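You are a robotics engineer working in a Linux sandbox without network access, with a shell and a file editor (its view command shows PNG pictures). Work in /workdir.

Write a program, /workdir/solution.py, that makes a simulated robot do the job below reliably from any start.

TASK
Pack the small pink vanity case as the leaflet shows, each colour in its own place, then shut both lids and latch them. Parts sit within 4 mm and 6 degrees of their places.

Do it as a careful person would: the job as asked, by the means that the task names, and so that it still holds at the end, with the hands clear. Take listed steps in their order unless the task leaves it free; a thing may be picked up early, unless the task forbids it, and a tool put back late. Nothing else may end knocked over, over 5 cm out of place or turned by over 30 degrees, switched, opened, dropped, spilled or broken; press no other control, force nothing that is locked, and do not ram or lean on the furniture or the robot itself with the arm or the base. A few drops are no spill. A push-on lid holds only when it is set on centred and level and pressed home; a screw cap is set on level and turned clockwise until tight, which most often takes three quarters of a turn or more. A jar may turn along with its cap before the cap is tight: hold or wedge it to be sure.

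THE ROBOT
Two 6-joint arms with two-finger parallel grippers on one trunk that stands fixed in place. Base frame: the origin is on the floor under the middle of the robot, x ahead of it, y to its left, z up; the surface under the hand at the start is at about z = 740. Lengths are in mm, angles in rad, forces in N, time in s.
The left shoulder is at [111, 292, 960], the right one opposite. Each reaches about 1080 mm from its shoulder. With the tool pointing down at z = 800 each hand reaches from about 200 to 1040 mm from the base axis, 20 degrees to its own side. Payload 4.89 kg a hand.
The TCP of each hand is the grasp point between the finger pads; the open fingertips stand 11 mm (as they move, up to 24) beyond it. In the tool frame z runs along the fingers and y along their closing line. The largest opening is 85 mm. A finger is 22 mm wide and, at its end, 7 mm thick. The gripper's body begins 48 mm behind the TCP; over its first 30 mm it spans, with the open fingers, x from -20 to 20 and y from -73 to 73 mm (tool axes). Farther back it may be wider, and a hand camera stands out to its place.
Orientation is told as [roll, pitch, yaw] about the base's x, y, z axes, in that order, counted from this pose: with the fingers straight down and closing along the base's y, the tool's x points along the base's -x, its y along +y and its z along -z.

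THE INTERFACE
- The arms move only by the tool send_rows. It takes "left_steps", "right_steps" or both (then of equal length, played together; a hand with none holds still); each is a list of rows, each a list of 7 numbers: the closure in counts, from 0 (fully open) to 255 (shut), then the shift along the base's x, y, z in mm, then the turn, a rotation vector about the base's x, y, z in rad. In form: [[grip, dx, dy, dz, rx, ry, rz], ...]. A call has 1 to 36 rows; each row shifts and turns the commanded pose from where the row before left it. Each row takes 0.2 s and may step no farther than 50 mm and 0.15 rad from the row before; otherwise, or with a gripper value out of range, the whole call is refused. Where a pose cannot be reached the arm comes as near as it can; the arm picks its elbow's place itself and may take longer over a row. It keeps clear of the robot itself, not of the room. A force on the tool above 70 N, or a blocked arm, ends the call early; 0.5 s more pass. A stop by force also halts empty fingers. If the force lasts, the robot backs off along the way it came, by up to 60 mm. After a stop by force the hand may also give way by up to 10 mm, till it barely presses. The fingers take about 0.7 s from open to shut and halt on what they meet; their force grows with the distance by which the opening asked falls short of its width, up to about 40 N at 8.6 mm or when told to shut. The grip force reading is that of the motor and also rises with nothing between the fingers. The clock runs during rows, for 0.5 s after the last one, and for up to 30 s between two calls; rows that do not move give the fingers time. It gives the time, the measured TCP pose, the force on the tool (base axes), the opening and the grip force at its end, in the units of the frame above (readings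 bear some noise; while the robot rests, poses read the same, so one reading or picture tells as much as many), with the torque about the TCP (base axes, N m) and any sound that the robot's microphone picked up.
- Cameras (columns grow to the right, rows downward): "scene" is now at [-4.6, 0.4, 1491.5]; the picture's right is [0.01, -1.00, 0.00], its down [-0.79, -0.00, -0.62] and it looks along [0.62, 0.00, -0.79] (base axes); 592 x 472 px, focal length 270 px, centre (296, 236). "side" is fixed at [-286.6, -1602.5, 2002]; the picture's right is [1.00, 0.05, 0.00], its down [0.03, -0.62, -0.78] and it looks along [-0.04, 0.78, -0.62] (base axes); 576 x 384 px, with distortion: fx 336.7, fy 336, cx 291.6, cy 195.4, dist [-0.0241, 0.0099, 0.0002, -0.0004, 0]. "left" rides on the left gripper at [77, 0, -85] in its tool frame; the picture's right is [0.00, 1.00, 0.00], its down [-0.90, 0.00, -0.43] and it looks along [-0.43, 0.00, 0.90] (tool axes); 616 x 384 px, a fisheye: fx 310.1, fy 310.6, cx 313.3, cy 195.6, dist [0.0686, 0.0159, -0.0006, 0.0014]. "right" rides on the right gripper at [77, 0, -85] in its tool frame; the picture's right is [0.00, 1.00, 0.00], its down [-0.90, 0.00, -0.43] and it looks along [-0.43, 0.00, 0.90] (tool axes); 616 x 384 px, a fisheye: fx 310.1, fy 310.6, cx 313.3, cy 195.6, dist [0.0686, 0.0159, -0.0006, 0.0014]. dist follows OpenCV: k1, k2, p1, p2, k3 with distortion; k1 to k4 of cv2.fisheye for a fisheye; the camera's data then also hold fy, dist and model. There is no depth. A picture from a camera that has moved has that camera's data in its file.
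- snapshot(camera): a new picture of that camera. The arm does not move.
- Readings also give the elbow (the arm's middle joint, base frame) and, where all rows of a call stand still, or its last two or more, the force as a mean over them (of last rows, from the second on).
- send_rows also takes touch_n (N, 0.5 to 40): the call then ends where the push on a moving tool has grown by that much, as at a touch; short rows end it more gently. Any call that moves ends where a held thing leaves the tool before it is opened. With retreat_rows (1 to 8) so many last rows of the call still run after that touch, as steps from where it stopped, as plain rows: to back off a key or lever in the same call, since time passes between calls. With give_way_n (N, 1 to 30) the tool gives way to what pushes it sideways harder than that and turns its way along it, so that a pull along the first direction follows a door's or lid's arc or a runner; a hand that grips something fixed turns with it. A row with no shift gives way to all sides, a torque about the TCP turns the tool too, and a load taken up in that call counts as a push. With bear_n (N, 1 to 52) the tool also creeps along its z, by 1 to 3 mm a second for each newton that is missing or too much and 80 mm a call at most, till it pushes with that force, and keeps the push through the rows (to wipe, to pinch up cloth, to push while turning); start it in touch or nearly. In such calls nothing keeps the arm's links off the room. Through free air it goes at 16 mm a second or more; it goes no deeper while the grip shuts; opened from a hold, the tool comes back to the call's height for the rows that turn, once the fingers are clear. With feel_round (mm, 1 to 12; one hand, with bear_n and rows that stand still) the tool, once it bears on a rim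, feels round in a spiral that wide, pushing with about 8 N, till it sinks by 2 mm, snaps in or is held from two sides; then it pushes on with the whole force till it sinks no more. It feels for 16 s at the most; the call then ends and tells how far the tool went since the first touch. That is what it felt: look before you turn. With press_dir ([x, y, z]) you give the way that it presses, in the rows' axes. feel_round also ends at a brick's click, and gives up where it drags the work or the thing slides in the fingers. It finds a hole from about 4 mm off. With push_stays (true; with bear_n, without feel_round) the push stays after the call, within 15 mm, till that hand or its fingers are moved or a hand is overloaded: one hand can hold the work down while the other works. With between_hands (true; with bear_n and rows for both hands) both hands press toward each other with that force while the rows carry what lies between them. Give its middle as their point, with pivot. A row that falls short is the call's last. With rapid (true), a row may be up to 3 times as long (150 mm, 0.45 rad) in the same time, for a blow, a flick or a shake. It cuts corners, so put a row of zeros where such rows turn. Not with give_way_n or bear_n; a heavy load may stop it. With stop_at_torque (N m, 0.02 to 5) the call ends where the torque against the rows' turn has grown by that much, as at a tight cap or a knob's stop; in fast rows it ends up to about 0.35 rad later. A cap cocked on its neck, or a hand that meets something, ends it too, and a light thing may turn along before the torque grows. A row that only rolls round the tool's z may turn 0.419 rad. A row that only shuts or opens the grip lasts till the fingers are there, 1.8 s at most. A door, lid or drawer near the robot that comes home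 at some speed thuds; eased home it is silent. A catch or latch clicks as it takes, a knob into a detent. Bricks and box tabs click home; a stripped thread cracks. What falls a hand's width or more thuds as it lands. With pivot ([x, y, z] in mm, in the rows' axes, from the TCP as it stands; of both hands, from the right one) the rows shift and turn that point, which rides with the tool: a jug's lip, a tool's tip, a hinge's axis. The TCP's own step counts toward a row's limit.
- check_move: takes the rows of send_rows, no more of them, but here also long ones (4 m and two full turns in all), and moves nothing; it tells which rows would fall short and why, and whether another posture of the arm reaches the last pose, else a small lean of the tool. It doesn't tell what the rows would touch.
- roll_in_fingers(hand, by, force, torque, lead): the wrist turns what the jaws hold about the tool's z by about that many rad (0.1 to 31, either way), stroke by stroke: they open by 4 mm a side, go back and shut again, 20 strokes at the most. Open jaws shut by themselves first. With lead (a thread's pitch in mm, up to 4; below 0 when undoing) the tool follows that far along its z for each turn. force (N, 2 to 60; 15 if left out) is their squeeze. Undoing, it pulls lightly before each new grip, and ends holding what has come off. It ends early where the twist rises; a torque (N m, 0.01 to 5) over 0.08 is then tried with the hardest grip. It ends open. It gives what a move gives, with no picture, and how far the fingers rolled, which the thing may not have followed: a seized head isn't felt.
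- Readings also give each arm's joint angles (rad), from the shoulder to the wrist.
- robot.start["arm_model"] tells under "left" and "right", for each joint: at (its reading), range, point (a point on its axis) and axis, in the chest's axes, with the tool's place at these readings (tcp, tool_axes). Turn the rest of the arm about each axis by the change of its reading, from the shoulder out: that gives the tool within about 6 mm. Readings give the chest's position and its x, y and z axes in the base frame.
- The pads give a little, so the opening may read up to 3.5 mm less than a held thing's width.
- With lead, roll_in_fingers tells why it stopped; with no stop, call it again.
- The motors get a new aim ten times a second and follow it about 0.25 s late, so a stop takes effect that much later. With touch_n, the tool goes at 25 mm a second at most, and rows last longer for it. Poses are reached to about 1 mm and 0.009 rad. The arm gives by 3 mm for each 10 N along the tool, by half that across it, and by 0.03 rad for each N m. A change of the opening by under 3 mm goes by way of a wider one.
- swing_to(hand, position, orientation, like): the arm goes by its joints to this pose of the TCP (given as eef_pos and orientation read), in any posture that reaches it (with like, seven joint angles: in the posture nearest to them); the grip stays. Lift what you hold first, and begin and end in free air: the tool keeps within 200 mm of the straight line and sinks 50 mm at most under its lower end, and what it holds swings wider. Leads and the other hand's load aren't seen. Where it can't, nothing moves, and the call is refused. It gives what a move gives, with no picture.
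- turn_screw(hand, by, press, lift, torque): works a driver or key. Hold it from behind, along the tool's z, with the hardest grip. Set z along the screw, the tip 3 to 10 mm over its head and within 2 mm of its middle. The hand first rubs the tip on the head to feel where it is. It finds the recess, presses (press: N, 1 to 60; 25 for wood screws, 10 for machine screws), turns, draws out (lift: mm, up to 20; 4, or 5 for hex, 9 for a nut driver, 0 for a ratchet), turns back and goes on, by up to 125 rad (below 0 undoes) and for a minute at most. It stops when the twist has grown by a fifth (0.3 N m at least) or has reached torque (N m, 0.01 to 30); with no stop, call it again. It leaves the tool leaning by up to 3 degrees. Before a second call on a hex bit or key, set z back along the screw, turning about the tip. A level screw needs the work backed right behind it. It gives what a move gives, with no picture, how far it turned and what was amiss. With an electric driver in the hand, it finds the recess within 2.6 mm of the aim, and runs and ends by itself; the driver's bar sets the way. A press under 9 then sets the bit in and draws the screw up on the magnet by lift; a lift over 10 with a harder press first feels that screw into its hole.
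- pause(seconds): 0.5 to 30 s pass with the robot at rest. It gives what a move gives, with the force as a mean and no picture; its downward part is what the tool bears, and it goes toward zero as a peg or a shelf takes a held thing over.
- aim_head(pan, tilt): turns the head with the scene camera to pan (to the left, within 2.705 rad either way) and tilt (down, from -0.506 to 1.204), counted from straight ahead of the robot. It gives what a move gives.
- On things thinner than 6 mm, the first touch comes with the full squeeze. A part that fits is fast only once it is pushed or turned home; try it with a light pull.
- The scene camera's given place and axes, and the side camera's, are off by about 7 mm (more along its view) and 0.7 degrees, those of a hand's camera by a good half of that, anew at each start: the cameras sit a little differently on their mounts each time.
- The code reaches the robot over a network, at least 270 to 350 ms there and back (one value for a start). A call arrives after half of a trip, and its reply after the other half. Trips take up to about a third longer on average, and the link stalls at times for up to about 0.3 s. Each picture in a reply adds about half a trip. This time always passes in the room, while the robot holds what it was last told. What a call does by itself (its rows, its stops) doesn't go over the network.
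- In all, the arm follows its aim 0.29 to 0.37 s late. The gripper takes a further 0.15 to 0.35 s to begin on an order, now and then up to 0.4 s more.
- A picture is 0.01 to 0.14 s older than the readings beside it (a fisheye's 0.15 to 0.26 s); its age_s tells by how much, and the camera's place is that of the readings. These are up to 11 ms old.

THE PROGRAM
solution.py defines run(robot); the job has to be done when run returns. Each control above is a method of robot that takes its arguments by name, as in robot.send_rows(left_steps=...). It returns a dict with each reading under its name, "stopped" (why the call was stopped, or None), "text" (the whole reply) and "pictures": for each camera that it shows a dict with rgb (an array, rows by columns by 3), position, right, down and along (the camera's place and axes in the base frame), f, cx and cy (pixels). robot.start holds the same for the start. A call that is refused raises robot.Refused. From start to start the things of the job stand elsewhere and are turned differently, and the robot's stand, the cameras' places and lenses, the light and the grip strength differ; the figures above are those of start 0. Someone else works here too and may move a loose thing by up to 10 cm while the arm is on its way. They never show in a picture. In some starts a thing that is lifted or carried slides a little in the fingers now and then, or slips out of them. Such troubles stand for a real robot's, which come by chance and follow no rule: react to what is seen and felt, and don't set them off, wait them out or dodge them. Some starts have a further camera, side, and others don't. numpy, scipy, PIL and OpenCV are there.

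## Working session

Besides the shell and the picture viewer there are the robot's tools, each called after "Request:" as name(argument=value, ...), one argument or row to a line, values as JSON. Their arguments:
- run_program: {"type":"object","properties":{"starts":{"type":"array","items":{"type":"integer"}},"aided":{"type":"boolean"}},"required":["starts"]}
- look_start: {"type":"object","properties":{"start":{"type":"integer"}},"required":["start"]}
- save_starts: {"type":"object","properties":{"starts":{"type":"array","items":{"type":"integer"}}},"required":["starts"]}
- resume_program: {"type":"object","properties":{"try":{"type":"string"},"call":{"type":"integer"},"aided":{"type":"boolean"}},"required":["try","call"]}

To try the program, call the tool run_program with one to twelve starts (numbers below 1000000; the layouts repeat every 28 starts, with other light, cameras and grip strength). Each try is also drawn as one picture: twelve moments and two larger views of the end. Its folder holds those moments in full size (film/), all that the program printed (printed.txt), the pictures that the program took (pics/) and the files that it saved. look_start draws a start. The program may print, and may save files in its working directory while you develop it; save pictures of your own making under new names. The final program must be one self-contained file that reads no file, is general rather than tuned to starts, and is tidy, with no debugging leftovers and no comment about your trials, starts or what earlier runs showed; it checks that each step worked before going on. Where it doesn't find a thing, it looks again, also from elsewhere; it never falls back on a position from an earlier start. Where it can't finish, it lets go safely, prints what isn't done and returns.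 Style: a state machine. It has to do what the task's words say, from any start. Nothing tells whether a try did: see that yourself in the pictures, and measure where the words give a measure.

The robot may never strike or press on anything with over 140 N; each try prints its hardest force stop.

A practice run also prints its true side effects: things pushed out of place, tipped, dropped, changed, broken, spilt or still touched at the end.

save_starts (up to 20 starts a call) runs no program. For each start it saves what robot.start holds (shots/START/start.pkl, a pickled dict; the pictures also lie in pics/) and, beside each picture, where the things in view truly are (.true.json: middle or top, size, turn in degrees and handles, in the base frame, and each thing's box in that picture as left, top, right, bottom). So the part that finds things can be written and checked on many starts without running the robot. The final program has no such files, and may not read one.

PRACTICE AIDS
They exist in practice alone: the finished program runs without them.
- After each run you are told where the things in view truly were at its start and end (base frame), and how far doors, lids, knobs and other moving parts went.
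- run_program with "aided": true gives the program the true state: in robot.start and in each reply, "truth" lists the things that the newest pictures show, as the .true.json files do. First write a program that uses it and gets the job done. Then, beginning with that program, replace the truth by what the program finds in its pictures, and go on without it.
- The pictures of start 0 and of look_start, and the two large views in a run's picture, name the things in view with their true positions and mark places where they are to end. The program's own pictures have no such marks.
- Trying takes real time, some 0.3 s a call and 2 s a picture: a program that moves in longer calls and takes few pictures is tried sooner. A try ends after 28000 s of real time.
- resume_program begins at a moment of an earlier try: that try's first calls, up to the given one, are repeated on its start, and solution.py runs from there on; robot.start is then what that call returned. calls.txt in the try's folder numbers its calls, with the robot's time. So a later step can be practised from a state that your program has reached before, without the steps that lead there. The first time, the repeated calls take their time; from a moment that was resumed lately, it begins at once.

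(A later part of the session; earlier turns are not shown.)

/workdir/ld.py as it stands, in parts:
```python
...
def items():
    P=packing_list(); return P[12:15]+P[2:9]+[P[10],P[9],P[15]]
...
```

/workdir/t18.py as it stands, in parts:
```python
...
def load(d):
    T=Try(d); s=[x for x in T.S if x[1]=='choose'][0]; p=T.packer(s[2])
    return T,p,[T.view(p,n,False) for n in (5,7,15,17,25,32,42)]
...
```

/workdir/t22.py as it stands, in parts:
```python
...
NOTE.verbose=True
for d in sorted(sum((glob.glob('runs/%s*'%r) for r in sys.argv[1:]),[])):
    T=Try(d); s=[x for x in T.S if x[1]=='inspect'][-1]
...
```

View /workdir/runs/036_start116/film.png

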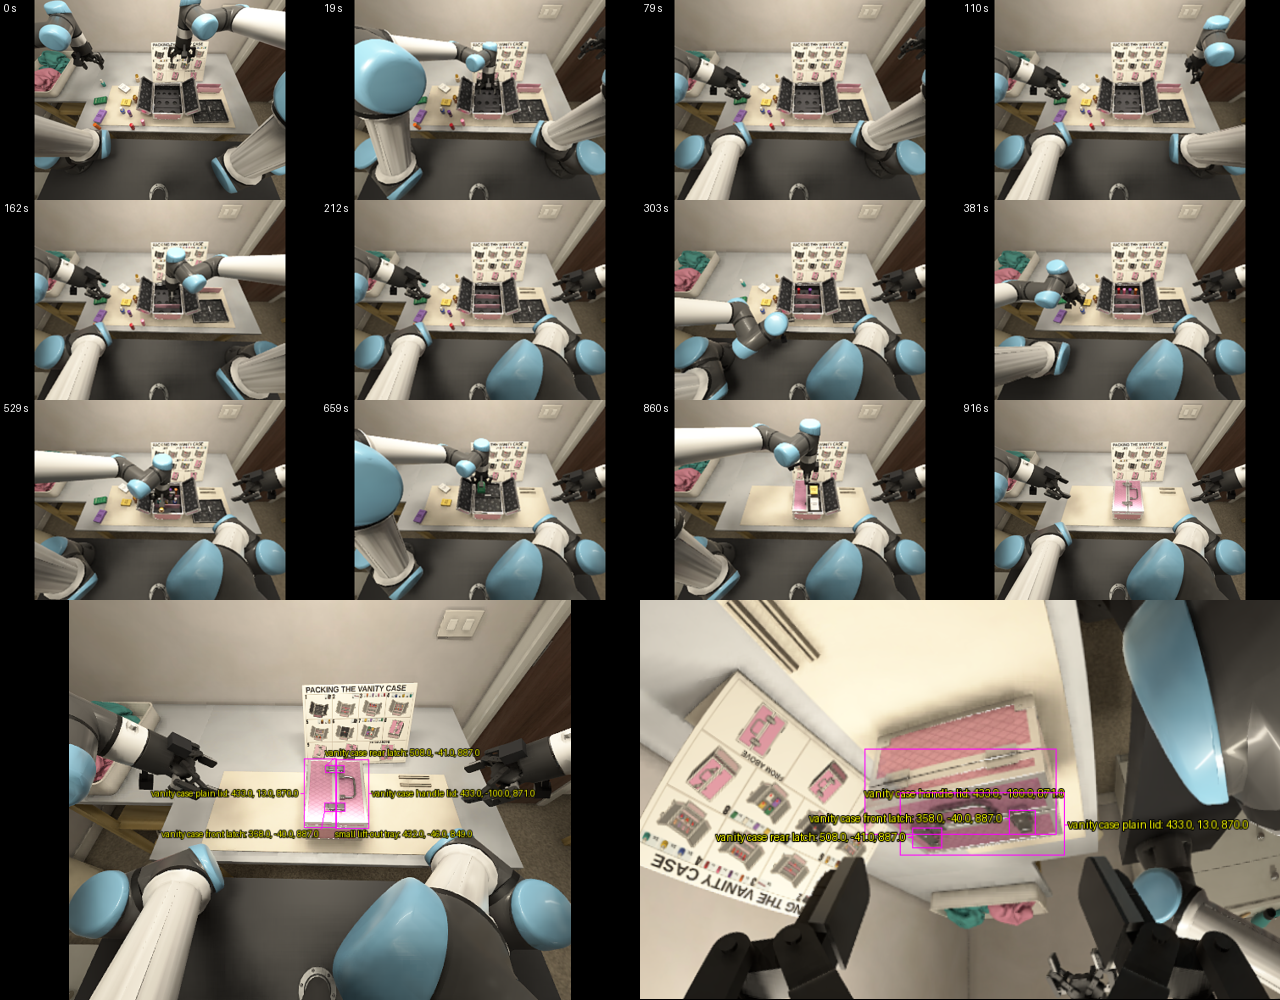

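Request:
run_program(
  starts=[117,118,119,120,121,122,123,124,125,126,127,128],
)

```text
start 117: the program ran to its end; ended at 939 s after 405 calls; force stops 0; side effects: none; picture: runs/037_start117/film.png
truly, at the start (base frame, mm): case divider middle [646.0, -467.0, 776.0], turned -90.0 degrees; case divider middle [684.0, -467.0, 776.0], turned -90.0 degrees; matte lip colour middle [341.0, 218.0, 776.0], turned 51.0 degrees; matte lip colour middle [519.0, 261.0, 782.0], turned -91.0 degrees; matte lip colour middle [496.0, 370.0, 776.0], turned -24.0 degrees; matte lip colour middle [694.0, 354.0, 751.0], turned -1.0 degrees; nail lacquer middle [729.0, 190.0, 776.0], turned 172.0 degrees; nail lacquer middle [373.0, 323.0, 776.0], turned 155.0 degrees; nail lacquer middle [369.0, 53.0, 782.0], turned -2.0 degrees; skin tint middle [388.0, 399.0, 776.0], turned 117.0 degrees; skin tint middle [798.0, 180.0, 776.0], turned -50.0 degrees; small lift-out tray middle [488.0, -467.0, 766.0], turned -90.0 degrees; wispy lash box middle [612.0, 307.0, 756.0], turned -56.0 degrees; cotton pad box middle [619.0, 210.0, 756.0], turned 100.0 degrees; brow palette middle [598.0, 117.0, 756.0], turned 89.0 degrees; hoop earring box middle [474.0, 117.0, 756.0], turned 168.0 degrees
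truly, at the end (base frame, mm): case divider middle [573.0, -145.0, 781.0], turned 90.0 degrees; case divider middle [493.0, -144.0, 781.0], turned 90.0 degrees; matte lip colour middle [613.0, -81.0, 787.0], turned 156.0 degrees; matte lip colour middle [614.0, -124.0, 787.0], turned -91.0 degrees; matte lip colour middle [614.0, -165.0, 787.0], turned -39.0 degrees; matte lip colour middle [613.0, -208.0, 787.0], turned 123.0 degrees; nail lacquer middle [533.0, -144.0, 787.0], turned 155.0 degrees; nail lacquer middle [532.0, -202.0, 787.0], turned -47.0 degrees; skin tint middle [451.0, -104.0, 787.0], turned 102.0 degrees; skin tint middle [451.0, -184.0, 787.0], turned -35.0 degrees; small lift-out tray middle [532.0, -145.0, 849.0], turned -90.0 degrees; wispy lash box middle [590.0, -103.0, 842.0], turned -90.0 degrees; cotton pad box middle [476.0, -187.0, 842.0], turned 90.0 degrees; brow palette middle [475.0, -102.0, 842.0], turned 90.0 degrees; hoop earring box middle [590.0, -188.0, 842.0], turned -90.0 degrees; vanity case plain lid middle [533.0, -87.0, 870.0], turned to -0.0 degrees (shut 0.0, open 135.0)
truly, parts that move: vanity case plain lid turns from 0 (shut) to 135 (open) degrees: -0 at the start, -0 to -0 on the way, -0 at the end
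The case is packed, shut and latched.

start 118: the program ran to its end; ended at 936 s after 425 calls; force stops 0; side effects: none; picture: runs/037_start118/film.png
truly, at the start (base frame, mm): case divider middle [746.0, -317.0, 776.0], turned -90.0 degrees; case divider middle [784.0, -317.0, 776.0], turned -90.0 degrees; matte lip colour middle [516.0, 557.0, 776.0], turned 130.0 degrees; matte lip colour middle [504.0, 371.0, 782.0], turned 12.0 degrees; matte lip colour middle [443.0, 243.0, 776.0], turned 167.0 degrees; matte lip colour middle [477.0, 495.0, 776.0], turned -137.0 degrees; nail lacquer middle [601.0, 524.0, 776.0], turned -14.0 degrees; nail lacquer middle [440.0, 366.0, 776.0], turned -130.0 degrees; nail lacquer middle [547.0, 399.0, 782.0], turned -173.0 degrees; skin tint middle [484.0, 430.0, 782.0], turned 38.0 degrees; skin tint middle [481.0, 304.0, 782.0], turned -48.0 degrees; small lift-out tray middle [636.0, -363.0, 766.0], turned -180.0 degrees; wispy lash box middle [790.0, 466.0, 755.0], turned 103.0 degrees; cotton pad box middle [633.0, 423.0, 756.0], turned 94.0 degrees; brow palette middle [743.0, 269.0, 756.0], turned -90.0 degrees; hoop earring box middle [589.0, 243.0, 756.0], turned 52.0 degrees
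truly, at the end (base frame, mm): case divider middle [673.0, 4.0, 781.0], turned 90.0 degrees; case divider middle [593.0, 5.0, 781.0], turned 90.0 degrees; matte lip colour middle [714.0, 69.0, 787.0], turned -170.0 degrees; matte lip colour middle [714.0, -16.0, 787.0], turned 167.0 degrees; matte lip colour middle [715.0, -58.0, 787.0], turned 102.0 degrees; nail lacquer middle [632.0, 61.0, 787.0], turned 46.0 degrees; nail lacquer middle [634.0, 4.0, 787.0], turned -145.0 degrees; nail lacquer middle [632.0, -52.0, 787.0], turned 81.0 degrees; skin tint middle [552.0, 44.0, 787.0], turned 22.0 degrees; skin tint middle [551.0, -35.0, 787.0], turned -48.0 degrees; small lift-out tray middle [633.0, 4.0, 849.0], turned -90.0 degrees; wispy lash box middle [690.0, 46.0, 842.0], turned 90.0 degrees; cotton pad box middle [576.0, -39.0, 842.0], turned 90.0 degrees; brow palette middle [576.0, 46.0, 842.0], turned -91.0 degrees; hoop earring box middle [691.0, -39.0, 842.0], turned 90.0 degrees; vanity case plain lid middle [633.0, 62.0, 870.0], turned to -0.0 degrees (shut 0.0, open 135.0)
truly, parts that move: vanity case plain lid turns from 0 (shut) to 135 (open) degrees: -0 at the start, -0 to -0 on the way, -0 at the end
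The case is packed, shut and latched.

start 119: the program ran to its end; ended at 914 s after 413 calls; force stops 0; side effects: none; picture: runs/037_start119/film.png
truly, at the start (base frame, mm): case divider middle [596.0, -417.0, 776.0], turned -90.0 degrees; case divider middle [634.0, -417.0, 776.0], turned -90.0 degrees; matte lip colour middle [633.0, 245.0, 782.0], turned -34.0 degrees; matte lip colour middle [326.0, 238.0, 782.0], turned 153.0 degrees; matte lip colour middle [325.0, -142.0, 782.0], turned -88.0 degrees; matte lip colour middle [575.0, 167.0, 782.0], turned -47.0 degrees; nail lacquer middle [288.0, 143.0, 776.0], turned -126.0 degrees; nail lacquer middle [413.0, 219.0, 782.0], turned -174.0 degrees; nail lacquer middle [448.0, 460.0, 776.0], turned -139.0 degrees; skin tint middle [500.0, 261.0, 782.0], turned -157.0 degrees; skin tint middle [521.0, 125.0, 782.0], turned 179.0 degrees; small lift-out tray middle [394.0, -436.0, 766.0], turned -13.0 degrees; wispy lash box middle [633.0, 398.0, 753.0], turned 146.0 degrees; cotton pad box middle [568.0, 280.0, 756.0], turned -6.0 degrees; brow palette middle [785.0, 131.0, 750.0], turned -104.0 degrees; hoop earring box middle [336.0, 387.0, 753.0], turned 127.0 degrees
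truly, at the end (base frame, mm): case divider middle [523.0, -94.0, 781.0], turned 90.0 degrees; case divider middle [443.0, -95.0, 781.0], turned 90.0 degrees; matte lip colour middle [565.0, -75.0, 787.0], turned 168.0 degrees; matte lip colour middle [564.0, -115.0, 787.0], turned -88.0 degrees; nail lacquer middle [484.0, -40.0, 787.0], turned -6.0 degrees; nail lacquer middle [484.0, -96.0, 787.0], turned -161.0 degrees; nail lacquer middle [484.0, -151.0, 787.0], turned 101.0 degrees; small lift-out tray middle [485.0, -95.0, 849.0], turned 90.0 degrees; wispy lash box middle [541.0, -54.0, 842.0], turned 90.0 degrees; cotton pad box middle [426.0, -139.0, 842.0], turned -90.0 degrees; brow palette middle [425.0, -53.0, 842.0], turned -91.0 degrees; hoop earring box middle [541.0, -139.0, 842.0], turned 90.0 degrees; vanity case plain lid middle [483.0, -37.0, 870.0], turned to -0.0 degrees (shut 0.0, open 135.0); vanity case handle lid middle [483.0, -151.0, 871.0], turned to -0.0 degrees (shut 0.0, open 135.0); vanity case front latch middle [408.0, -91.0, 887.0], turned to -0.0 degrees (shut 0.0, open 120.0); vanity case rear latch middle [558.0, -91.0, 887.0], turned to -0.0 degrees (shut 0.0, open 120.0)
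truly, parts that move: vanity case plain lid turns from 0 (shut) to 135 (open) degrees: -0 at the start, -0 to -0 on the way, -0 at the end; vanity case handle lid turns from 0 (shut) to 135 (open) degrees: -0 at the start, -0 to -0 on the way, -0 at the end; vanity case front latch turns from 0 (shut) to 120 (open) degrees: -0 at the start, -0 to -0 on the way, -0 at the end; vanity case rear latch turns from 0 (shut) to 120 (open) degrees: -0 at the start, -0 to -0 on the way, -0 at the end
The case is packed, shut and latched.

start 120: the program ran to its end; ended at 871 s after 387 calls; force stops 0; side effects: none; picture: runs/037_start120/film.png
truly, at the start (base frame, mm): case divider middle [696.0, -367.0, 776.0], turned -90.0 degrees; case divider middle [734.0, -367.0, 776.0], turned -90.0 degrees; matte lip colour middle [495.0, 298.0, 782.0], turned -128.0 degrees; matte lip colour middle [534.0, 357.0, 782.0], turned 166.0 degrees; matte lip colour middle [425.0, 458.0, 776.0], turned -164.0 degrees; matte lip colour middle [657.0, 307.0, 782.0], turned 99.0 degrees; nail lacquer middle [652.0, 436.0, 776.0], turned -69.0 degrees; nail lacquer middle [586.0, 164.0, 782.0], turned 7.0 degrees; nail lacquer middle [712.0, 307.0, 782.0], turned -135.0 degrees; skin tint middle [588.0, 453.0, 776.0], turned -124.0 degrees; skin tint middle [494.0, 431.0, 776.0], turned -173.0 degrees; small lift-out tray middle [493.0, -348.0, 766.0], turned -8.0 degrees; wispy lash box middle [628.0, 362.0, 756.0], turned -86.0 degrees; cotton pad box middle [873.0, 382.0, 750.0], turned 160.0 degrees; brow palette middle [725.0, 243.0, 756.0], turned -96.0 degrees; hoop earring box middle [420.0, 324.0, 756.0], turned 99.0 degrees
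truly, at the end (base frame, mm): case divider middle [623.0, -46.0, 781.0], turned 90.0 degrees; case divider middle [543.0, -46.0, 781.0], turned 90.0 degrees; matte lip colour middle [664.0, 18.0, 787.0], turned -38.0 degrees; matte lip colour middle [664.0, -25.0, 787.0], turned 151.0 degrees; nail lacquer middle [584.0, 12.0, 787.0], turned 6.0 degrees; skin tint middle [503.0, -4.0, 787.0], turned -138.0 degrees; small lift-out tray middle [583.0, -45.0, 849.0], turned 90.0 degrees; wispy lash box middle [640.0, -3.0, 842.0], turned -90.0 degrees; cotton pad box middle [525.0, -86.0, 842.0], turned 90.0 degrees; brow palette middle [525.0, -3.0, 842.0], turned -90.0 degrees; hoop earring box middle [638.0, -88.0, 842.0], turned 90.0 degrees; vanity case plain lid middle [583.0, 13.0, 870.0], turned to -0.0 degrees (shut 0.0, open 135.0); vanity case handle lid middle [583.0, -101.0, 871.0], turned to -0.0 degrees (shut 0.0, open 135.0); vanity case front latch middle [508.0, -41.0, 887.0], turned to -0.0 degrees (shut 0.0, open 120.0); vanity case rear latch middle [658.0, -41.0, 887.0], turned to -0.0 degrees (shut 0.0, open 120.0); small vanity case middle [583.0, -45.0, 794.0], turned -90.0 degrees
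truly, parts that move: vanity case plain lid turns from 0 (shut) to 135 (open) degrees: -0 at the start, -0 to -0 on the way, -0 at the end; vanity case handle lid turns from 0 (shut) to 135 (open) degrees: -0 at the start, -0 to -0 on the way, -0 at the end; vanity case front latch turns from 0 (shut) to 120 (open) degrees: -0 at the start, -0 to -0 on the way, -0 at the end; vanity case rear latch turns from 0 (shut) to 120 (open) degrees: -0 at the start, -0 to -0 on the way, -0 at the end
The case is packed, shut and latched.

start 121: the program ran to its end; ended at 1027 s after 443 calls; force stops 0; side effects: none; picture: runs/037_start121/film.png
truly, at the start (base frame, mm): case divider middle [596.0, -317.0, 776.0], turned -90.0 degrees; case divider middle [634.0, -317.0, 776.0], turned -90.0 degrees; matte lip colour middle [331.0, 257.0, 782.0], turned 166.0 degrees; matte lip colour middle [520.0, 378.0, 782.0], turned 9.0 degrees; matte lip colour middle [294.0, 340.0, 776.0], turned 104.0 degrees; matte lip colour middle [338.0, 505.0, 776.0], turned -171.0 degrees; nail lacquer middle [441.0, 538.0, 776.0], turned 142.0 degrees; nail lacquer middle [388.0, 489.0, 776.0], turned -1.0 degrees; nail lacquer middle [374.0, 234.0, 782.0], turned -170.0 degrees; skin tint middle [475.0, 350.0, 782.0], turned -90.0 degrees; skin tint middle [716.0, 361.0, 758.0], turned 84.0 degrees; small lift-out tray middle [417.0, -275.0, 766.0], turned 81.0 degrees; wispy lash box middle [738.0, 274.0, 750.0], turned 36.0 degrees; cotton pad box middle [624.0, 492.0, 750.0], turned -88.0 degrees; brow palette middle [595.0, 316.0, 756.0], turned 0.0 degrees; hoop earring box middle [437.0, 291.0, 756.0], turned 94.0 degrees
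truly, at the end (base frame, mm): case divider middle [443.0, 5.0, 781.0], turned 90.0 degrees; case divider middle [523.0, 5.0, 781.0], turned 90.0 degrees; matte lip colour middle [564.0, 67.0, 787.0], turned -82.0 degrees; matte lip colour middle [564.0, -16.0, 787.0], turned -55.0 degrees; nail lacquer middle [483.0, -51.0, 787.0], turned -155.0 degrees; skin tint middle [402.0, 44.0, 787.0], turned -105.0 degrees; small lift-out tray middle [483.0, 6.0, 849.0], turned 90.0 degrees; wispy lash box middle [539.0, 48.0, 842.0], turned 90.0 degrees; cotton pad box middle [424.0, -38.0, 842.0], turned -90.0 degrees; brow palette middle [426.0, 46.0, 842.0], turned -90.0 degrees; hoop earring box middle [540.0, -37.0, 842.0], turned 90.0 degrees; vanity case plain lid middle [483.0, 63.0, 870.0], turned to -0.0 degrees (shut 0.0, open 135.0); vanity case handle lid middle [483.0, -51.0, 871.0], turned to -0.0 degrees (shut 0.0, open 135.0); vanity case front latch middle [408.0, 10.0, 887.0], turned to -0.0 degrees (shut 0.0, open 120.0); vanity case rear latch middle [558.0, 9.0, 887.0], turned to -0.0 degrees (shut 0.0, open 120.0); small vanity case middle [483.0, 5.0, 794.0], turned -90.0 degrees
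truly, parts that move: vanity case plain lid turns from 0 (shut) to 135 (open) degrees: -0 at the start, -0 to -0 on the way, -0 at the end; vanity case handle lid turns from 0 (shut) to 135 (open) degrees: -0 at the start, -0 to -0 on the way, -0 at the end; vanity case front latch turns from 0 (shut) to 120 (open) degrees: -0 at the start, -0 to -0 on the way, -0 at the end; vanity case rear latch turns from 0 (shut) to 120 (open) degrees: -0 at the start, -0 to -0 on the way, -0 at the end
The case is packed, shut and latched.

start 122: the program ran to its end; ended at 1097 s after 489 calls; force stops 0; side effects: none; picture: runs/037_start122/film.png
truly, at the start (base frame, mm): case divider middle [696.0, -417.0, 776.0], turned -90.0 degrees; case divider middle [734.0, -417.0, 776.0], turned -90.0 degrees; matte lip colour middle [488.0, 219.0, 782.0], turned -15.0 degrees; matte lip colour middle [440.0, 391.0, 751.0], turned 180.0 degrees; matte lip colour middle [456.0, 450.0, 776.0], turned 20.0 degrees; matte lip colour middle [538.0, 235.0, 782.0], turned -48.0 degrees; nail lacquer middle [416.0, 254.0, 782.0], turned -22.0 degrees; nail lacquer middle [424.0, 47.0, 782.0], turned 142.0 degrees; nail lacquer middle [655.0, 403.0, 776.0], turned 36.0 degrees; skin tint middle [749.0, 236.0, 782.0], turned 154.0 degrees; skin tint middle [648.0, 247.0, 782.0], turned -48.0 degrees; small lift-out tray middle [565.0, -436.0, 766.0], turned -179.0 degrees; wispy lash box middle [693.0, 323.0, 756.0], turned -90.0 degrees; cotton pad box middle [878.0, 264.0, 750.0], turned 159.0 degrees; brow palette middle [570.0, 445.0, 750.0], turned -14.0 degrees; hoop earring box middle [583.0, 171.0, 756.0], turned -90.0 degrees
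truly, at the end (base frame, mm): case divider middle [623.0, -95.0, 781.0], turned 90.0 degrees; case divider middle [543.0, -95.0, 781.0], turned 90.0 degrees; matte lip colour middle [665.0, -33.0, 787.0], turned 90.0 degrees; matte lip colour middle [663.0, -73.0, 787.0], turned 144.0 degrees; matte lip colour middle [664.0, -115.0, 787.0], turned -10.0 degrees; matte lip colour middle [665.0, -157.0, 787.0], turned -139.0 degrees; nail lacquer middle [584.0, -38.0, 787.0], turned 72.0 degrees; nail lacquer middle [584.0, -151.0, 787.0], turned -69.0 degrees; skin tint middle [502.0, -56.0, 787.0], turned 154.0 degrees; skin tint middle [502.0, -135.0, 787.0], turned -48.0 degrees; small lift-out tray middle [583.0, -96.0, 849.0], turned -90.0 degrees; wispy lash box middle [641.0, -52.0, 842.0], turned -90.0 degrees; cotton pad box middle [525.0, -138.0, 842.0], turned 90.0 degrees; brow palette middle [526.0, -53.0, 842.0], turned -90.0 degrees; hoop earring box middle [641.0, -138.0, 842.0], turned -90.0 degrees; vanity case handle lid middle [583.0, -151.0, 871.0], turned to -0.0 degrees (shut 0.0, open 135.0)
truly, parts that move: vanity case handle lid turns from 0 (shut) to 135 (open) degrees: -0 at the start, -0 to -0 on the way, -0 at the end
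The case is packed, shut and latched.

start 123: the program ran to its end; ended at 970 s after 424 calls; force stops 0; side effects: none; picture: runs/037_start123/film.png
truly, at the start (base frame, mm): case divider middle [696.0, -367.0, 776.0], turned -90.0 degrees; case divider middle [734.0, -367.0, 776.0], turned -90.0 degrees; matte lip colour middle [647.0, 296.0, 782.0], turned 155.0 degrees; matte lip colour middle [592.0, 283.0, 782.0], turned 155.0 degrees; matte lip colour middle [416.0, -5.0, 782.0], turned 134.0 degrees; matte lip colour middle [497.0, 273.0, 782.0], turned -161.0 degrees; nail lacquer middle [592.0, 332.0, 782.0], turned 24.0 degrees; nail lacquer middle [458.0, 404.0, 782.0], turned -108.0 degrees; nail lacquer middle [587.0, 467.0, 754.0], turned -1.0 degrees; skin tint middle [537.0, 475.0, 776.0], turned -57.0 degrees; skin tint middle [745.0, 290.0, 782.0], turned -41.0 degrees; small lift-out tray middle [538.0, -367.0, 766.0], turned -90.0 degrees; wispy lash box middle [693.0, 373.0, 756.0], turned -90.0 degrees; cotton pad box middle [786.0, 385.0, 753.0], turned 168.0 degrees; brow palette middle [712.0, 215.0, 756.0], turned -86.0 degrees; hoop earring box middle [583.0, 221.0, 756.0], turned -90.0 degrees
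truly, at the end (base frame, mm): case divider middle [623.0, -44.0, 781.0], turned 90.0 degrees; case divider middle [543.0, -46.0, 781.0], turned 90.0 degrees; matte lip colour middle [664.0, -65.0, 787.0], turned 148.0 degrees; matte lip colour middle [664.0, -108.0, 787.0], turned 109.0 degrees; nail lacquer middle [582.0, 12.0, 787.0], turned 114.0 degrees; nail lacquer middle [583.0, -45.0, 787.0], turned -123.0 degrees; nail lacquer middle [583.0, -102.0, 787.0], turned -134.0 degrees; skin tint middle [502.0, -5.0, 787.0], turned -87.0 degrees; small lift-out tray middle [583.0, -45.0, 849.0], turned -90.0 degrees; wispy lash box middle [640.0, -3.0, 842.0], turned -90.0 degrees; cotton pad box middle [525.0, -88.0, 842.0], turned 90.0 degrees; brow palette middle [525.0, -1.0, 842.0], turned -90.0 degrees; hoop earring box middle [640.0, -88.0, 842.0], turned -90.0 degrees; vanity case plain lid middle [583.0, 13.0, 870.0], turned to -0.0 degrees (shut 0.0, open 135.0); vanity case handle lid middle [583.0, -101.0, 871.0], turned to -0.0 degrees (shut 0.0, open 135.0); vanity case front latch middle [508.0, -41.0, 887.0], turned to -0.0 degrees (shut 0.0, open 120.0)
truly, parts that move: vanity case plain lid turns from 0 (shut) to 135 (open) degrees: -0 at the start, -0 to -0 on the way, -0 at the end; vanity case handle lid turns from 0 (shut) to 135 (open) degrees: -0 at the start, -0 to -0 on the way, -0 at the end; vanity case front latch turns from 0 (shut) to 120 (open) degrees: -0 at the start, -0 to -0 on the way, -0 at the end
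The case is packed, shut and latched.

start 124: the program ran to its end; ended at 896 s after 407 calls; force stops 0; side effects: none; picture: runs/037_start124/film.png
truly, at the start (base frame, mm): case divider middle [646.0, -317.0, 776.0], turned -90.0 degrees; case divider middle [684.0, -317.0, 776.0], turned -90.0 degrees; matte lip colour middle [439.0, 507.0, 776.0], turned -89.0 degrees; matte lip colour middle [537.0, 498.0, 776.0], turned -41.0 degrees; matte lip colour middle [369.0, -9.0, 782.0], turned 60.0 degrees; matte lip colour middle [583.0, 402.0, 782.0], turned -28.0 degrees; nail lacquer middle [366.0, 237.0, 782.0], turned 68.0 degrees; nail lacquer middle [511.0, 255.0, 782.0], turned -135.0 degrees; nail lacquer middle [366.0, 492.0, 776.0], turned -82.0 degrees; skin tint middle [445.0, 335.0, 782.0], turned -107.0 degrees; skin tint middle [487.0, 415.0, 782.0], turned -99.0 degrees; small lift-out tray middle [479.0, -348.0, 766.0], turned 179.0 degrees; wispy lash box middle [722.0, 520.0, 750.0], turned -138.0 degrees; cotton pad box middle [643.0, 346.0, 756.0], turned -90.0 degrees; brow palette middle [623.0, 233.0, 756.0], turned -78.0 degrees; hoop earring box middle [748.0, 319.0, 750.0], turned -100.0 degrees
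truly, at the end (base frame, mm): case divider middle [573.0, 5.0, 781.0], turned 90.0 degrees; case divider middle [493.0, 6.0, 781.0], turned 90.0 degrees; matte lip colour middle [614.0, 68.0, 787.0], turned -29.0 degrees; matte lip colour middle [615.0, 25.0, 787.0], turned -71.0 degrees; matte lip colour middle [613.0, -15.0, 787.0], turned 60.0 degrees; matte lip colour middle [615.0, -57.0, 787.0], turned -133.0 degrees; nail lacquer middle [533.0, 4.0, 787.0], turned -60.0 degrees; nail lacquer middle [534.0, -51.0, 787.0], turned 143.0 degrees; skin tint middle [452.0, 46.0, 787.0], turned -107.0 degrees; skin tint middle [452.0, -34.0, 787.0], turned -114.0 degrees; small lift-out tray middle [533.0, 6.0, 849.0], turned -90.0 degrees; wispy lash box middle [591.0, 47.0, 842.0], turned -90.0 degrees; cotton pad box middle [476.0, -37.0, 842.0], turned -90.0 degrees; brow palette middle [475.0, 48.0, 842.0], turned -90.0 degrees; hoop earring box middle [591.0, -38.0, 842.0], turned -90.0 degrees; vanity case plain lid middle [533.0, 63.0, 870.0], turned to -0.0 degrees (shut 0.0, open 135.0)
truly, parts that move: vanity case plain lid turns from 0 (shut) to 135 (open) degrees: -0 at the start, -0 to -0 on the way, -0 at the end
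The case is packed, shut and latched.

start 125: the program ran to its end; ended at 928 s after 400 calls; force stops 0; side effects: none; picture: runs/037_start125/film.png
truly, at the start (base frame, mm): case divider middle [596.0, -417.0, 776.0], turned -90.0 degrees; case divider middle [634.0, -417.0, 776.0], turned -90.0 degrees; matte lip colour middle [292.0, -106.0, 776.0], turned 1.0 degrees; matte lip colour middle [329.0, 98.0, 782.0], turned -132.0 degrees; matte lip colour middle [400.0, 419.0, 776.0], turned -29.0 degrees; matte lip colour middle [542.0, 396.0, 751.0], turned 6.0 degrees; nail lacquer middle [452.0, 438.0, 776.0], turned 93.0 degrees; nail lacquer middle [510.0, 397.0, 776.0], turned 178.0 degrees; nail lacquer middle [375.0, 330.0, 782.0], turned -10.0 degrees; skin tint middle [697.0, 346.0, 776.0], turned 127.0 degrees; skin tint middle [391.0, 173.0, 782.0], turned 91.0 degrees; small lift-out tray middle [440.0, -472.0, 766.0], turned -72.0 degrees; wispy lash box middle [569.0, 293.0, 756.0], turned 5.0 degrees; cotton pad box middle [747.0, 209.0, 750.0], turned -2.0 degrees; brow palette middle [602.0, 181.0, 756.0], turned 158.0 degrees; hoop earring box middle [478.0, 139.0, 756.0], turned -64.0 degrees
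truly, at the end (base frame, mm): case divider middle [523.0, -94.0, 781.0], turned 90.0 degrees; case divider middle [443.0, -95.0, 781.0], turned 90.0 degrees; matte lip colour middle [563.0, -74.0, 787.0], turned -132.0 degrees; matte lip colour middle [563.0, -116.0, 787.0], turned -58.0 degrees; matte lip colour middle [563.0, -157.0, 787.0], turned 32.0 degrees; nail lacquer middle [483.0, -39.0, 787.0], turned 167.0 degrees; nail lacquer middle [483.0, -95.0, 787.0], turned 164.0 degrees; nail lacquer middle [484.0, -151.0, 787.0], turned -114.0 degrees; skin tint middle [403.0, -55.0, 787.0], turned 128.0 degrees; skin tint middle [401.0, -135.0, 787.0], turned 136.0 degrees; small lift-out tray middle [483.0, -94.0, 849.0], turned 90.0 degrees; wispy lash box middle [541.0, -52.0, 842.0], turned 90.0 degrees; cotton pad box middle [425.0, -138.0, 842.0], turned 90.0 degrees; brow palette middle [425.0, -53.0, 842.0], turned -90.0 degrees; hoop earring box middle [541.0, -138.0, 842.0], turned -91.0 degrees; vanity case plain lid middle [483.0, -37.0, 870.0], turned to -0.0 degrees (shut 0.0, open 135.0)
truly, parts that move: vanity case plain lid turns from 0 (shut) to 135 (open) degrees: -0 at the start, -0 to -0 on the way, -0 at the end
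The case is packed, shut and latched.

start 126: the program ran to its end; ended at 981 s after 436 calls; force stops 0; side effects: none; picture: runs/037_start126/film.png
truly, at the start (base frame, mm): case divider middle [596.0, -467.0, 776.0], turned -90.0 degrees; case divider middle [634.0, -467.0, 776.0], turned -90.0 degrees; matte lip colour middle [401.0, 202.0, 782.0], turned -21.0 degrees; matte lip colour middle [460.0, 262.0, 782.0], turned -42.0 degrees; matte lip colour middle [601.0, 101.0, 782.0], turned 112.0 degrees; matte lip colour middle [329.0, 102.0, 782.0], turned -175.0 degrees; nail lacquer middle [394.0, 68.0, 782.0], turned 79.0 degrees; nail lacquer middle [412.0, 143.0, 782.0], turned 62.0 degrees; nail lacquer middle [331.0, -12.0, 782.0], turned 134.0 degrees; skin tint middle [377.0, 367.0, 776.0], turned 29.0 degrees; skin tint middle [475.0, 370.0, 757.0], turned -3.0 degrees; small lift-out tray middle [421.0, -457.0, 766.0], turned 13.0 degrees; wispy lash box middle [648.0, 373.0, 750.0], turned -83.0 degrees; cotton pad box middle [593.0, 196.0, 756.0], turned -90.0 degrees; brow palette middle [503.0, 104.0, 756.0], turned -45.0 degrees; hoop earring box middle [720.0, 182.0, 750.0], turned -56.0 degrees
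truly, at the end (base frame, mm): case divider middle [523.0, -146.0, 781.0], turned 90.0 degrees; case divider middle [443.0, -146.0, 781.0], turned -90.0 degrees; matte lip colour middle [563.0, -82.0, 787.0], turned 84.0 degrees; matte lip colour middle [564.0, -208.0, 787.0], turned 125.0 degrees; nail lacquer middle [482.0, -89.0, 787.0], turned -116.0 degrees; nail lacquer middle [484.0, -145.0, 787.0], turned 76.0 degrees; skin tint middle [401.0, -106.0, 787.0], turned -1.0 degrees; skin tint middle [403.0, -185.0, 787.0], turned 180.0 degrees; small lift-out tray middle [484.0, -145.0, 849.0], turned 90.0 degrees; wispy lash box middle [540.0, -103.0, 842.0], turned -90.0 degrees; cotton pad box middle [426.0, -189.0, 842.0], turned -90.0 degrees; brow palette middle [424.0, -102.0, 842.0], turned 90.0 degrees; hoop earring box middle [541.0, -188.0, 842.0], turned -90.0 degrees; vanity case handle lid middle [483.0, -201.0, 871.0], turned to -0.0 degrees (shut 0.0, open 135.0); vanity case plain lid middle [483.0, -87.0, 870.0], turned to -0.0 degrees (shut 0.0, open 135.0); vanity case front latch middle [408.0, -141.0, 887.0], turned to -0.0 degrees (shut 0.0, open 120.0)
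truly, parts that move: vanity case handle lid turns from 0 (shut) to 135 (open) degrees: -0 at the start, -0 to -0 on the way, -0 at the end; vanity case plain lid turns from 0 (shut) to 135 (open) degrees: -0 at the start, -0 to -0 on the way, -0 at the end; vanity case front latch turns from 0 (shut) to 120 (open) degrees: -0 at the start, -0 to -0 on the way, -0 at the end
The case is packed, shut and latched.

start 127: the program ran to its end; ended at 928 s after 397 calls; force stops 0; side effects: none; picture: runs/037_start127/film.png
truly, at the start (base frame, mm): case divider middle [646.0, -367.0, 776.0], turned -90.0 degrees; case divider middle [684.0, -367.0, 776.0], turned -90.0 degrees; matte lip colour middle [438.0, 470.0, 776.0], turned -19.0 degrees; matte lip colour middle [391.0, 466.0, 776.0], turned -2.0 degrees; matte lip colour middle [342.0, 408.0, 776.0], turned -162.0 degrees; matte lip colour middle [577.0, 182.0, 782.0], turned 79.0 degrees; nail lacquer middle [553.0, 334.0, 782.0], turned -147.0 degrees; nail lacquer middle [616.0, 354.0, 782.0], turned 18.0 degrees; nail lacquer middle [462.0, 519.0, 754.0], turned 35.0 degrees; skin tint middle [739.0, 444.0, 776.0], turned -107.0 degrees; skin tint middle [516.0, 449.0, 757.0], turned 170.0 degrees; small lift-out tray middle [488.0, -367.0, 766.0], turned -90.0 degrees; wispy lash box middle [836.0, 331.0, 750.0], turned 70.0 degrees; cotton pad box middle [643.0, 296.0, 756.0], turned -90.0 degrees; brow palette middle [715.0, 220.0, 755.0], turned -100.0 degrees; hoop earring box middle [488.0, 284.0, 756.0], turned -175.0 degrees
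truly, at the end (base frame, mm): case divider middle [573.0, -46.0, 781.0], turned 90.0 degrees; case divider middle [493.0, -45.0, 781.0], turned 90.0 degrees; matte lip colour middle [614.0, 19.0, 787.0], turned 41.0 degrees; matte lip colour middle [613.0, -24.0, 787.0], turned -32.0 degrees; matte lip colour middle [614.0, -66.0, 787.0], turned 168.0 degrees; nail lacquer middle [533.0, 12.0, 787.0], turned -57.0 degrees; nail lacquer middle [533.0, -45.0, 787.0], turned 18.0 degrees; nail lacquer middle [533.0, -100.0, 787.0], turned 75.0 degrees; skin tint middle [451.0, -85.0, 787.0], turned 3.0 degrees; small lift-out tray middle [532.0, -45.0, 849.0], turned 90.0 degrees; wispy lash box middle [590.0, -2.0, 842.0], turned 90.0 degrees; cotton pad box middle [475.0, -87.0, 842.0], turned -90.0 degrees; brow palette middle [475.0, -2.0, 842.0], turned -90.0 degrees; hoop earring box middle [590.0, -87.0, 842.0], turned -90.0 degrees; vanity case plain lid middle [533.0, 13.0, 870.0], turned to -0.0 degrees (shut 0.0, open 135.0); vanity case handle lid middle [533.0, -101.0, 871.0], turned to -0.0 degrees (shut 0.0, open 135.0)
truly, parts that move: vanity case plain lid turns from 0 (shut) to 135 (open) degrees: -0 at the start, -0 to -0 on the way, -0 at the end; vanity case handle lid turns from 0 (shut) to 135 (open) degrees: -0 at the start, -0 to -0 on the way, -0 at the end
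The case is packed, shut and latched.

start 128: the program ran to its end; ended at 926 s after 403 calls; force stops 0; side effects: none; picture: runs/037_start128/film.png
truly, at the start (base frame, mm): case divider middle [596.0, -317.0, 776.0], turned -90.0 degrees; case divider middle [634.0, -317.0, 776.0], turned -90.0 degrees; matte lip colour middle [619.0, 242.0, 782.0], turned 58.0 degrees; matte lip colour middle [512.0, 347.0, 782.0], turned -5.0 degrees; matte lip colour middle [638.0, 401.0, 782.0], turned 129.0 degrees; matte lip colour middle [300.0, 357.0, 776.0], turned 83.0 degrees; nail lacquer middle [389.0, 333.0, 782.0], turned -124.0 degrees; nail lacquer middle [398.0, 543.0, 776.0], turned -97.0 degrees; nail lacquer middle [315.0, 506.0, 776.0], turned 9.0 degrees; skin tint middle [797.0, 445.0, 776.0], turned -104.0 degrees; skin tint middle [409.0, 236.0, 782.0], turned 142.0 degrees; small lift-out tray middle [430.0, -381.0, 766.0], turned 7.0 degrees; wispy lash box middle [567.0, 474.0, 754.0], turned -64.0 degrees; cotton pad box middle [593.0, 346.0, 756.0], turned -90.0 degrees; brow palette middle [812.0, 232.0, 750.0], turned 90.0 degrees; hoop earring box middle [510.0, 236.0, 756.0], turned -76.0 degrees
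truly, at the end (base frame, mm): case divider middle [443.0, 6.0, 781.0], turned 90.0 degrees; case divider middle [523.0, 6.0, 781.0], turned 90.0 degrees; matte lip colour middle [563.0, -16.0, 787.0], turned 114.0 degrees; matte lip colour middle [564.0, -58.0, 787.0], turned -172.0 degrees; nail lacquer middle [484.0, 5.0, 787.0], turned -142.0 degrees; nail lacquer middle [484.0, -51.0, 787.0], turned -111.0 degrees; skin tint middle [401.0, 45.0, 787.0], turned -119.0 degrees; small lift-out tray middle [484.0, 6.0, 849.0], turned 90.0 degrees; wispy lash box middle [541.0, 48.0, 842.0], turned -90.0 degrees; cotton pad box middle [425.0, -38.0, 842.0], turned -90.0 degrees; brow palette middle [425.0, 48.0, 842.0], turned 91.0 degrees; hoop earring box middle [541.0, -37.0, 842.0], turned -90.0 degrees; vanity case plain lid middle [483.0, 63.0, 870.0], turned to -0.0 degrees (shut 0.0, open 135.0); vanity case handle lid middle [483.0, -51.0, 871.0], turned to -0.0 degrees (shut 0.0, open 135.0); vanity case front latch middle [408.0, 9.0, 887.0], turned to -0.0 degrees (shut 0.0, open 120.0); vanity case rear latch middle [558.0, 9.0, 887.0], turned to -0.0 degrees (shut 0.0, open 120.0)
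truly, parts that move: vanity case plain lid turns from 0 (shut) to 135 (open) degrees: -0 at the start, -0 to -0 on the way, -0 at the end; vanity case handle lid turns from 0 (shut) to 135 (open) degrees: -0 at the start, -0 to -0 on the way, -0 at the end; vanity case front latch turns from 0 (shut) to 120 (open) degrees: -0 at the start, -0 to -0 on the way, -0 at the end; vanity case rear latch turns from 0 (shut) to 120 (open) degrees: -0 at the start, -0 to -0 on the way, -0 at the end
The case is packed, shut and latched.
```

```bash
cd /workdir && ls runs/037_start122/pics | head -5; ls runs/037_start122/pics | wc -l; ls runs/037_start122/film; head -c 900 runs/037_start122/calls.txt; echo; grep -c . runs/037_start122/calls.txt; grep -h -i -E "thud|left the|slip" runs/03[67]_*/calls.txt | head -5; cat runs/037_start122/pics/$(ls runs/037_start122/pics | grep json | tail -1)
```

```text
000_left.json
000_left.png
000_right.json
000_right.png
000_scene.json
260
00_0s.png
01_35s.png
02_85s.png
03_130s.png
04_190s.png
05_277s.png
06_344s.png
07_480s.png
08_668s.png
09_830s.png
10_971s.png
11_1097s.png
1 2.5 s send_rows
2 6.2 s send_rows
3 6.5 s snapshot
4 11.4 s send_rows
5 11.8 s snapshot
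6 14.7 s send_rows
7 15.0 s snapshot
8 18.7 s send_rows
9 19.0 s snapshot
10 21.3 s send_rows
11 21.6 s snapshot
12 24.6 s send_rows
13 24.9 s snapshot
14 29.2 s send_rows
15 29.5 s snapshot
16 34.6 s send_rows
17 34.9 s snapshot
18 37.6 s send_rows
19 37.9 s snapshot
20 41.3 s send_rows
21 41.6 s snapshot
22 44.3 s send_rows
23 44.6 s snapshot
24 47.7 s send_rows
25 48.0 s snapshot
26 51.0 s send_rows
27 51.3 s snapshot
28 54.5 s send_rows
29 54.8 s snapshot
30 70.6 s send_rows
31 75.2 s send_rows
32 75.5 s snapshot
33 78.4 s send_rows
34 78.7 s snapshot
35 82.5 s send_rows
36 82.8 s snapshot
37 85.1 s send_rows
38 85.4 s snapshot
39 88.3 s send_rows
40 88.6 s snapshot
41 92.9 s send_rows
42 93.2 s snapshot
43 101.7 s send_rows
44 102.0 s snapshot
45 104.8 s send_rows
46 105.1 s snapshot
47 108.2 s
489
{"position": [534.9, -94.6, 1079.0], "right": [-0.0003, 1.0, 0.0013], "down": [0.9692, -0.0001, 0.2462], "along": [0.2462, 0.0013, -0.9692], "f": 310.1, "cx": 313.3, "cy": 195.6, "fy": 310.6, "dist": [0.0686, 0.0159, -0.0006, 0.0014], "model": "fisheye", "age_s": 0.171}
```

```bash
cd /workdir && cat > chk.py <<'EOF'
"""python chk.py <run>...: montage of the tubes, the boxes and the end of clean runs; lists repeated searches"""
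import sys,glob,json,re,cv2,numpy as np
rows=[]
for d in sorted((d for r in sys.argv[1:] for d in glob.glob('runs/%s*'%r)),key=lambda d:int(d.split('start')[1])):
    J=[(f,json.load(open(f))) for f in sorted(glob.glob(d+'/pics/*_left.json'))][1:]
    calls=[l.split() for l in open(d+'/calls.txt')]
    allp=sorted(glob.glob(d+'/pics/*.json'))
    allp=[f for f in allp if not f.split('/')[-1].startswith('000')]
    snaps=[i for i,c in enumerate(calls) if c[3]=='snapshot']
    C=np.array(J[-1][1]['position'])+[50,0,0]
    top=[f for f,j in J if np.linalg.norm(np.array(j['position'])-C+[50,0,0])<12]
    ev=[]
    for k,f in enumerate(allp):
        p=np.array(json.load(open(f))['position'])-[C[0],C[1],0]
        if k>30 and (('left' in f and np.linalg.norm(p-[150,150,1100])<12) or ('right' in f and np.linalg.norm(p-[50,-420,1090])<12)):
            ev.append('%s %ss after %d calls'%(f.split('_')[-1][:-5],calls[snaps[k]][1],snaps[k]-snaps[k-1]-1))
    print(d[5:],'inspections',len(top),'searches:',ev)
    ims=[]
    def crop(f): return cv2.imread(f.replace('.json','.png'))[::-1,::-1][35:365,168:438]
    pre=[f for f in top]
    lum=[crop(f) for f in pre]
    tubes=max(lum[:-2] if len(lum)>2 else lum,key=lambda im:(cv2.cvtColor(im[40:290,60:210],cv2.COLOR_BGR2HSV)[...,1]>120).sum()*(im[40:290,60:210].mean()<110))
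    end=cv2.imread(sorted(glob.glob(d+'/film/*.png'))[-1]); h,w=end.shape[:2]
    q=C-[-4.6,0.4,0]; q=np.r_[q[:2],870-1491.5]; z=q@[0.62,0,-0.79]; u=int(w/592*(296-270*q[1]/z)); v=int(h/472*(236+270*(q@[-0.79,0,-0.62])/z)); r=int(w/592*60)
    e=cv2.resize(end[max(0,v-r):v+r,u-r:u+r],(150,184),interpolation=cv2.INTER_CUBIC)
    im=np.hstack([cv2.resize(tubes,(150,184),interpolation=cv2.INTER_AREA),cv2.resize(lum[-1],(150,184),interpolation=cv2.INTER_AREA),e])
    cv2.putText(im,d.split('start')[1],(2,14),0,0.5,(0,255,255),2); rows.append(im)
rows+=[rows[0]*0]*(-len(rows)%3)
cv2.imwrite('v/a.png',np.vstack([np.hstack(rows[i:i+3]) for i in range(0,len(rows),3)]))
EOF
python chk.py 036 037
```

```text
036_start116 inspections 3 searches: []
037_start117 inspections 3 searches: ['left 788.5s after 6 calls']
037_start118 inspections 3 searches: ['left 651.2s after 1 calls']
037_start119 inspections 3 searches: ['left 765.1s after 6 calls']
037_start120 inspections 3 searches: []
037_start121 inspections 3 searches: ['left 452.9s after 6 calls', 'left 874.6s after 6 calls']
037_start122 inspections 4 searches: ['left 353.2s after 6 calls', 'left 439.4s after 6 calls', 'right 773.1s after 6 calls']
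037_start123 inspections 3 searches: ['left 768.2s after 5 calls', 'left 813.6s after 6 calls']
037_start124 inspections 3 searches: ['left 672.5s after 6 calls']
037_start125 inspections 3 searches: []
037_start126 inspections 3 searches: ['right 223.4s after 1 calls']
037_start127 inspections 3 searches: ['right 623.7s after 5 calls']
037_start128 inspections 3 searches: ['left 771.2s after 6 calls']
```

View /workdir/v/a.png

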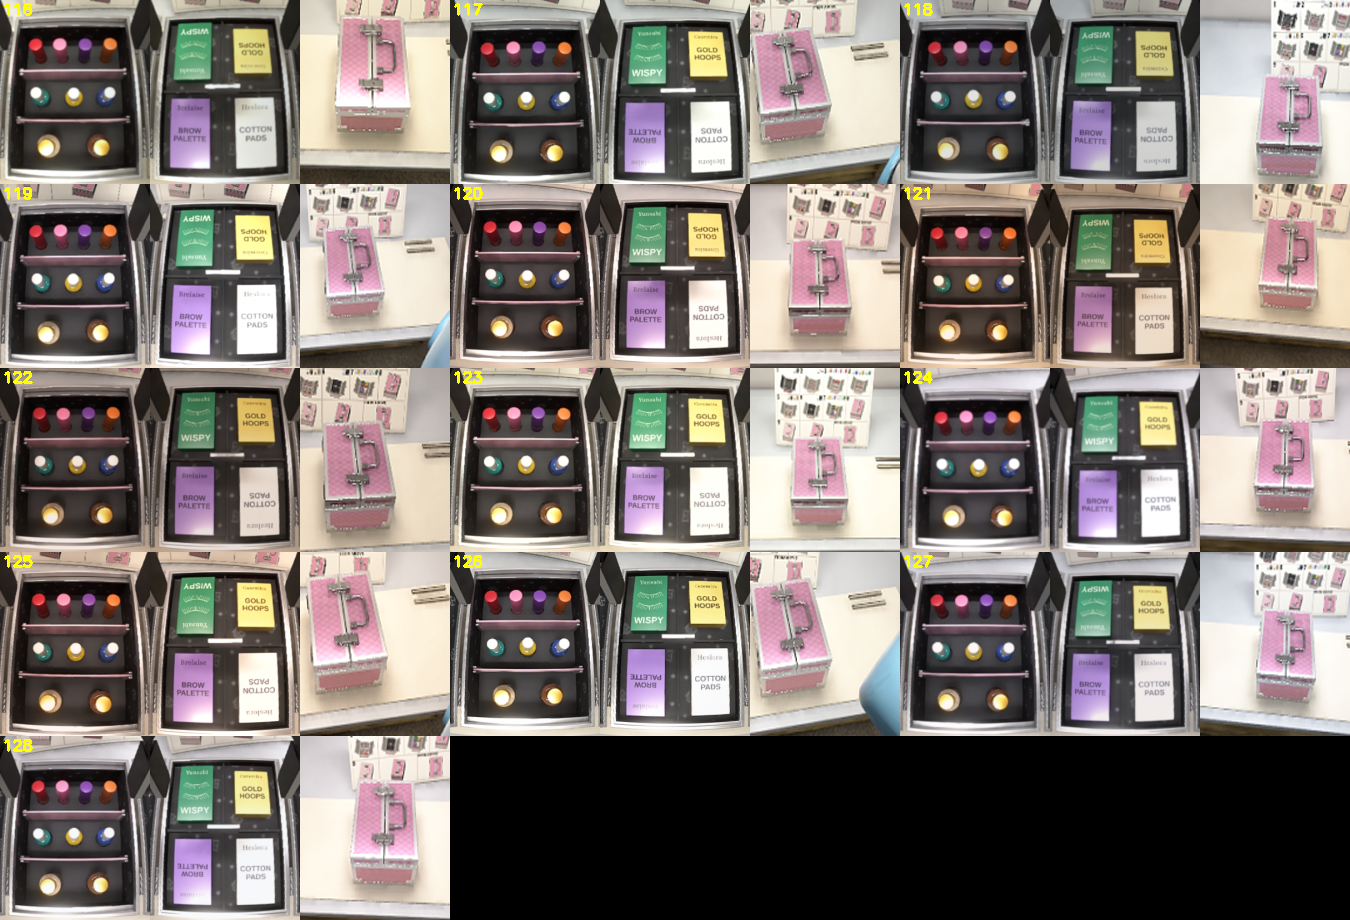

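```bash
cd /workdir && python - <<'EOF'
ev={117:[788.5],119:[765.1],121:[452.9,874.6],122:[353.2,439.4,773.1],123:[768.2,813.6],124:[672.5],127:[623.7],128:[771.2]}
for s,ts in ev.items():
    C=[l.split() for l in open('runs/037_start%d/calls.txt'%s)]
    for t in ts:
        i=[float(c[1]) for c in C].index(t); k=max(j for j in range(i) if C[j][3]=='snapshot')
        print(s,'call',C[k][0],[(round(float(C[j][1])-float(C[j-1][1]),1)) for j in range(k+1,i)])
print('known slip-outs')
import glob,re
for d in glob.glob('runs/030*'):
    C=[l.split() for l in open(d+'/calls.txt')]
    for l in open(d+'/dev.txt'):
        if 'DROPPED' in l:
            n=int(l[1:].split()[0]); i=min(j for j in range(n,len(C)) if C[j][3]=='snapshot'); k=max(j for j in range(i) if C[j][3]=='snapshot')
            print(d[-3:],l.split()[3:5],[(round(float(C[j][1])-float(C[j-1][1]),1)) for j in range(k+1,i)])
EOF
```

```text
117 call 340 [5.3, 0.3, 5.2, 3.3, 3.0, 6.2]
119 call 348 [6.5, 0.3, 5.1, 3.3, 2.9, 6.3]
121 call 182 [3.7, 1.7, 2.8, 1.8, 1.7, 3.4]
121 call 376 [5.4, 2.4, 2.6, 1.8, 1.8, 5.0]
122 call 144 [6.6, 2.2, 2.6, 4.5, 1.7, 2.6]
122 call 183 [3.6, 2.4, 2.6, 3.7, 1.8, 3.3]
122 call 342 [4.8, 1.5, 2.8, 3.0, 1.8, 2.9]
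123 call 339 [5.2, 1.9, 2.2, 2.8, 3.6]
123 call 357 [5.7, 0.3, 5.2, 4.8, 2.9, 6.3]
124 call 304 [5.4, 1.1, 1.9, 1.9, 2.7, 3.6]
127 call 263 [4.9, 1.7, 1.6, 2.8, 2.4]
128 call 336 [6.7, 0.3, 5.6, 3.4, 2.9, 7.0]
known slip-outs
113 ['orange', 'lip'] [6.1, 1.9, 2.4, 1.8, 1.8, 3.7]
113 ['tray', '['] [4.8, 1.8, 2.6, 1.9, 1.8, 4.4]
113 ['white', 'box'] [5.7, 2.3, 3.1, 1.9, 1.8, 4.0]
111 ['tray', '['] [4.8, 1.6, 2.3, 1.8, 1.8, 5.8]
107 ['lilac', 'box'] [5.2, 2.4, 2.7, 2.7, 1.7, 3.6]
```

```bash
cd /workdir && python - <<'EOF'
import glob,cv2,numpy as np,json
rows=[]
for s,n in ((123,339),(124,304),(127,263)):
    d='runs/037_start%d'%s; C=[l.split() for l in open(d+'/calls.txt')]
    P=[f for f in sorted(glob.glob(d+'/pics/*.png')) if not f.split('/')[-1].startswith('000')]
    S=[int(c[0]) for c in C if c[3]=='snapshot']; k=S.index(n)
    nxt=next(j for j in range(k+2,len(S)) if C[S[j]-2][3]=='check_move')
    ims=[]
    for j in (k,k+(7 if s!=127 else 1),nxt):
        im=cv2.imread(P[j])[::-1,::-1].copy(); p=json.load(open(P[j][:-4]+'.json'))['position']
        cv2.putText(im,'%d call %d %s'%(s,S[j],p),(5,20),0,0.55,(0,255,255),2); ims.append(cv2.resize(im,(462,288),interpolation=cv2.INTER_AREA))
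    rows.append(np.hstack(ims))
cv2.imwrite('v/a.png',np.vstack(rows))
EOF
```

```text
(no output)
```

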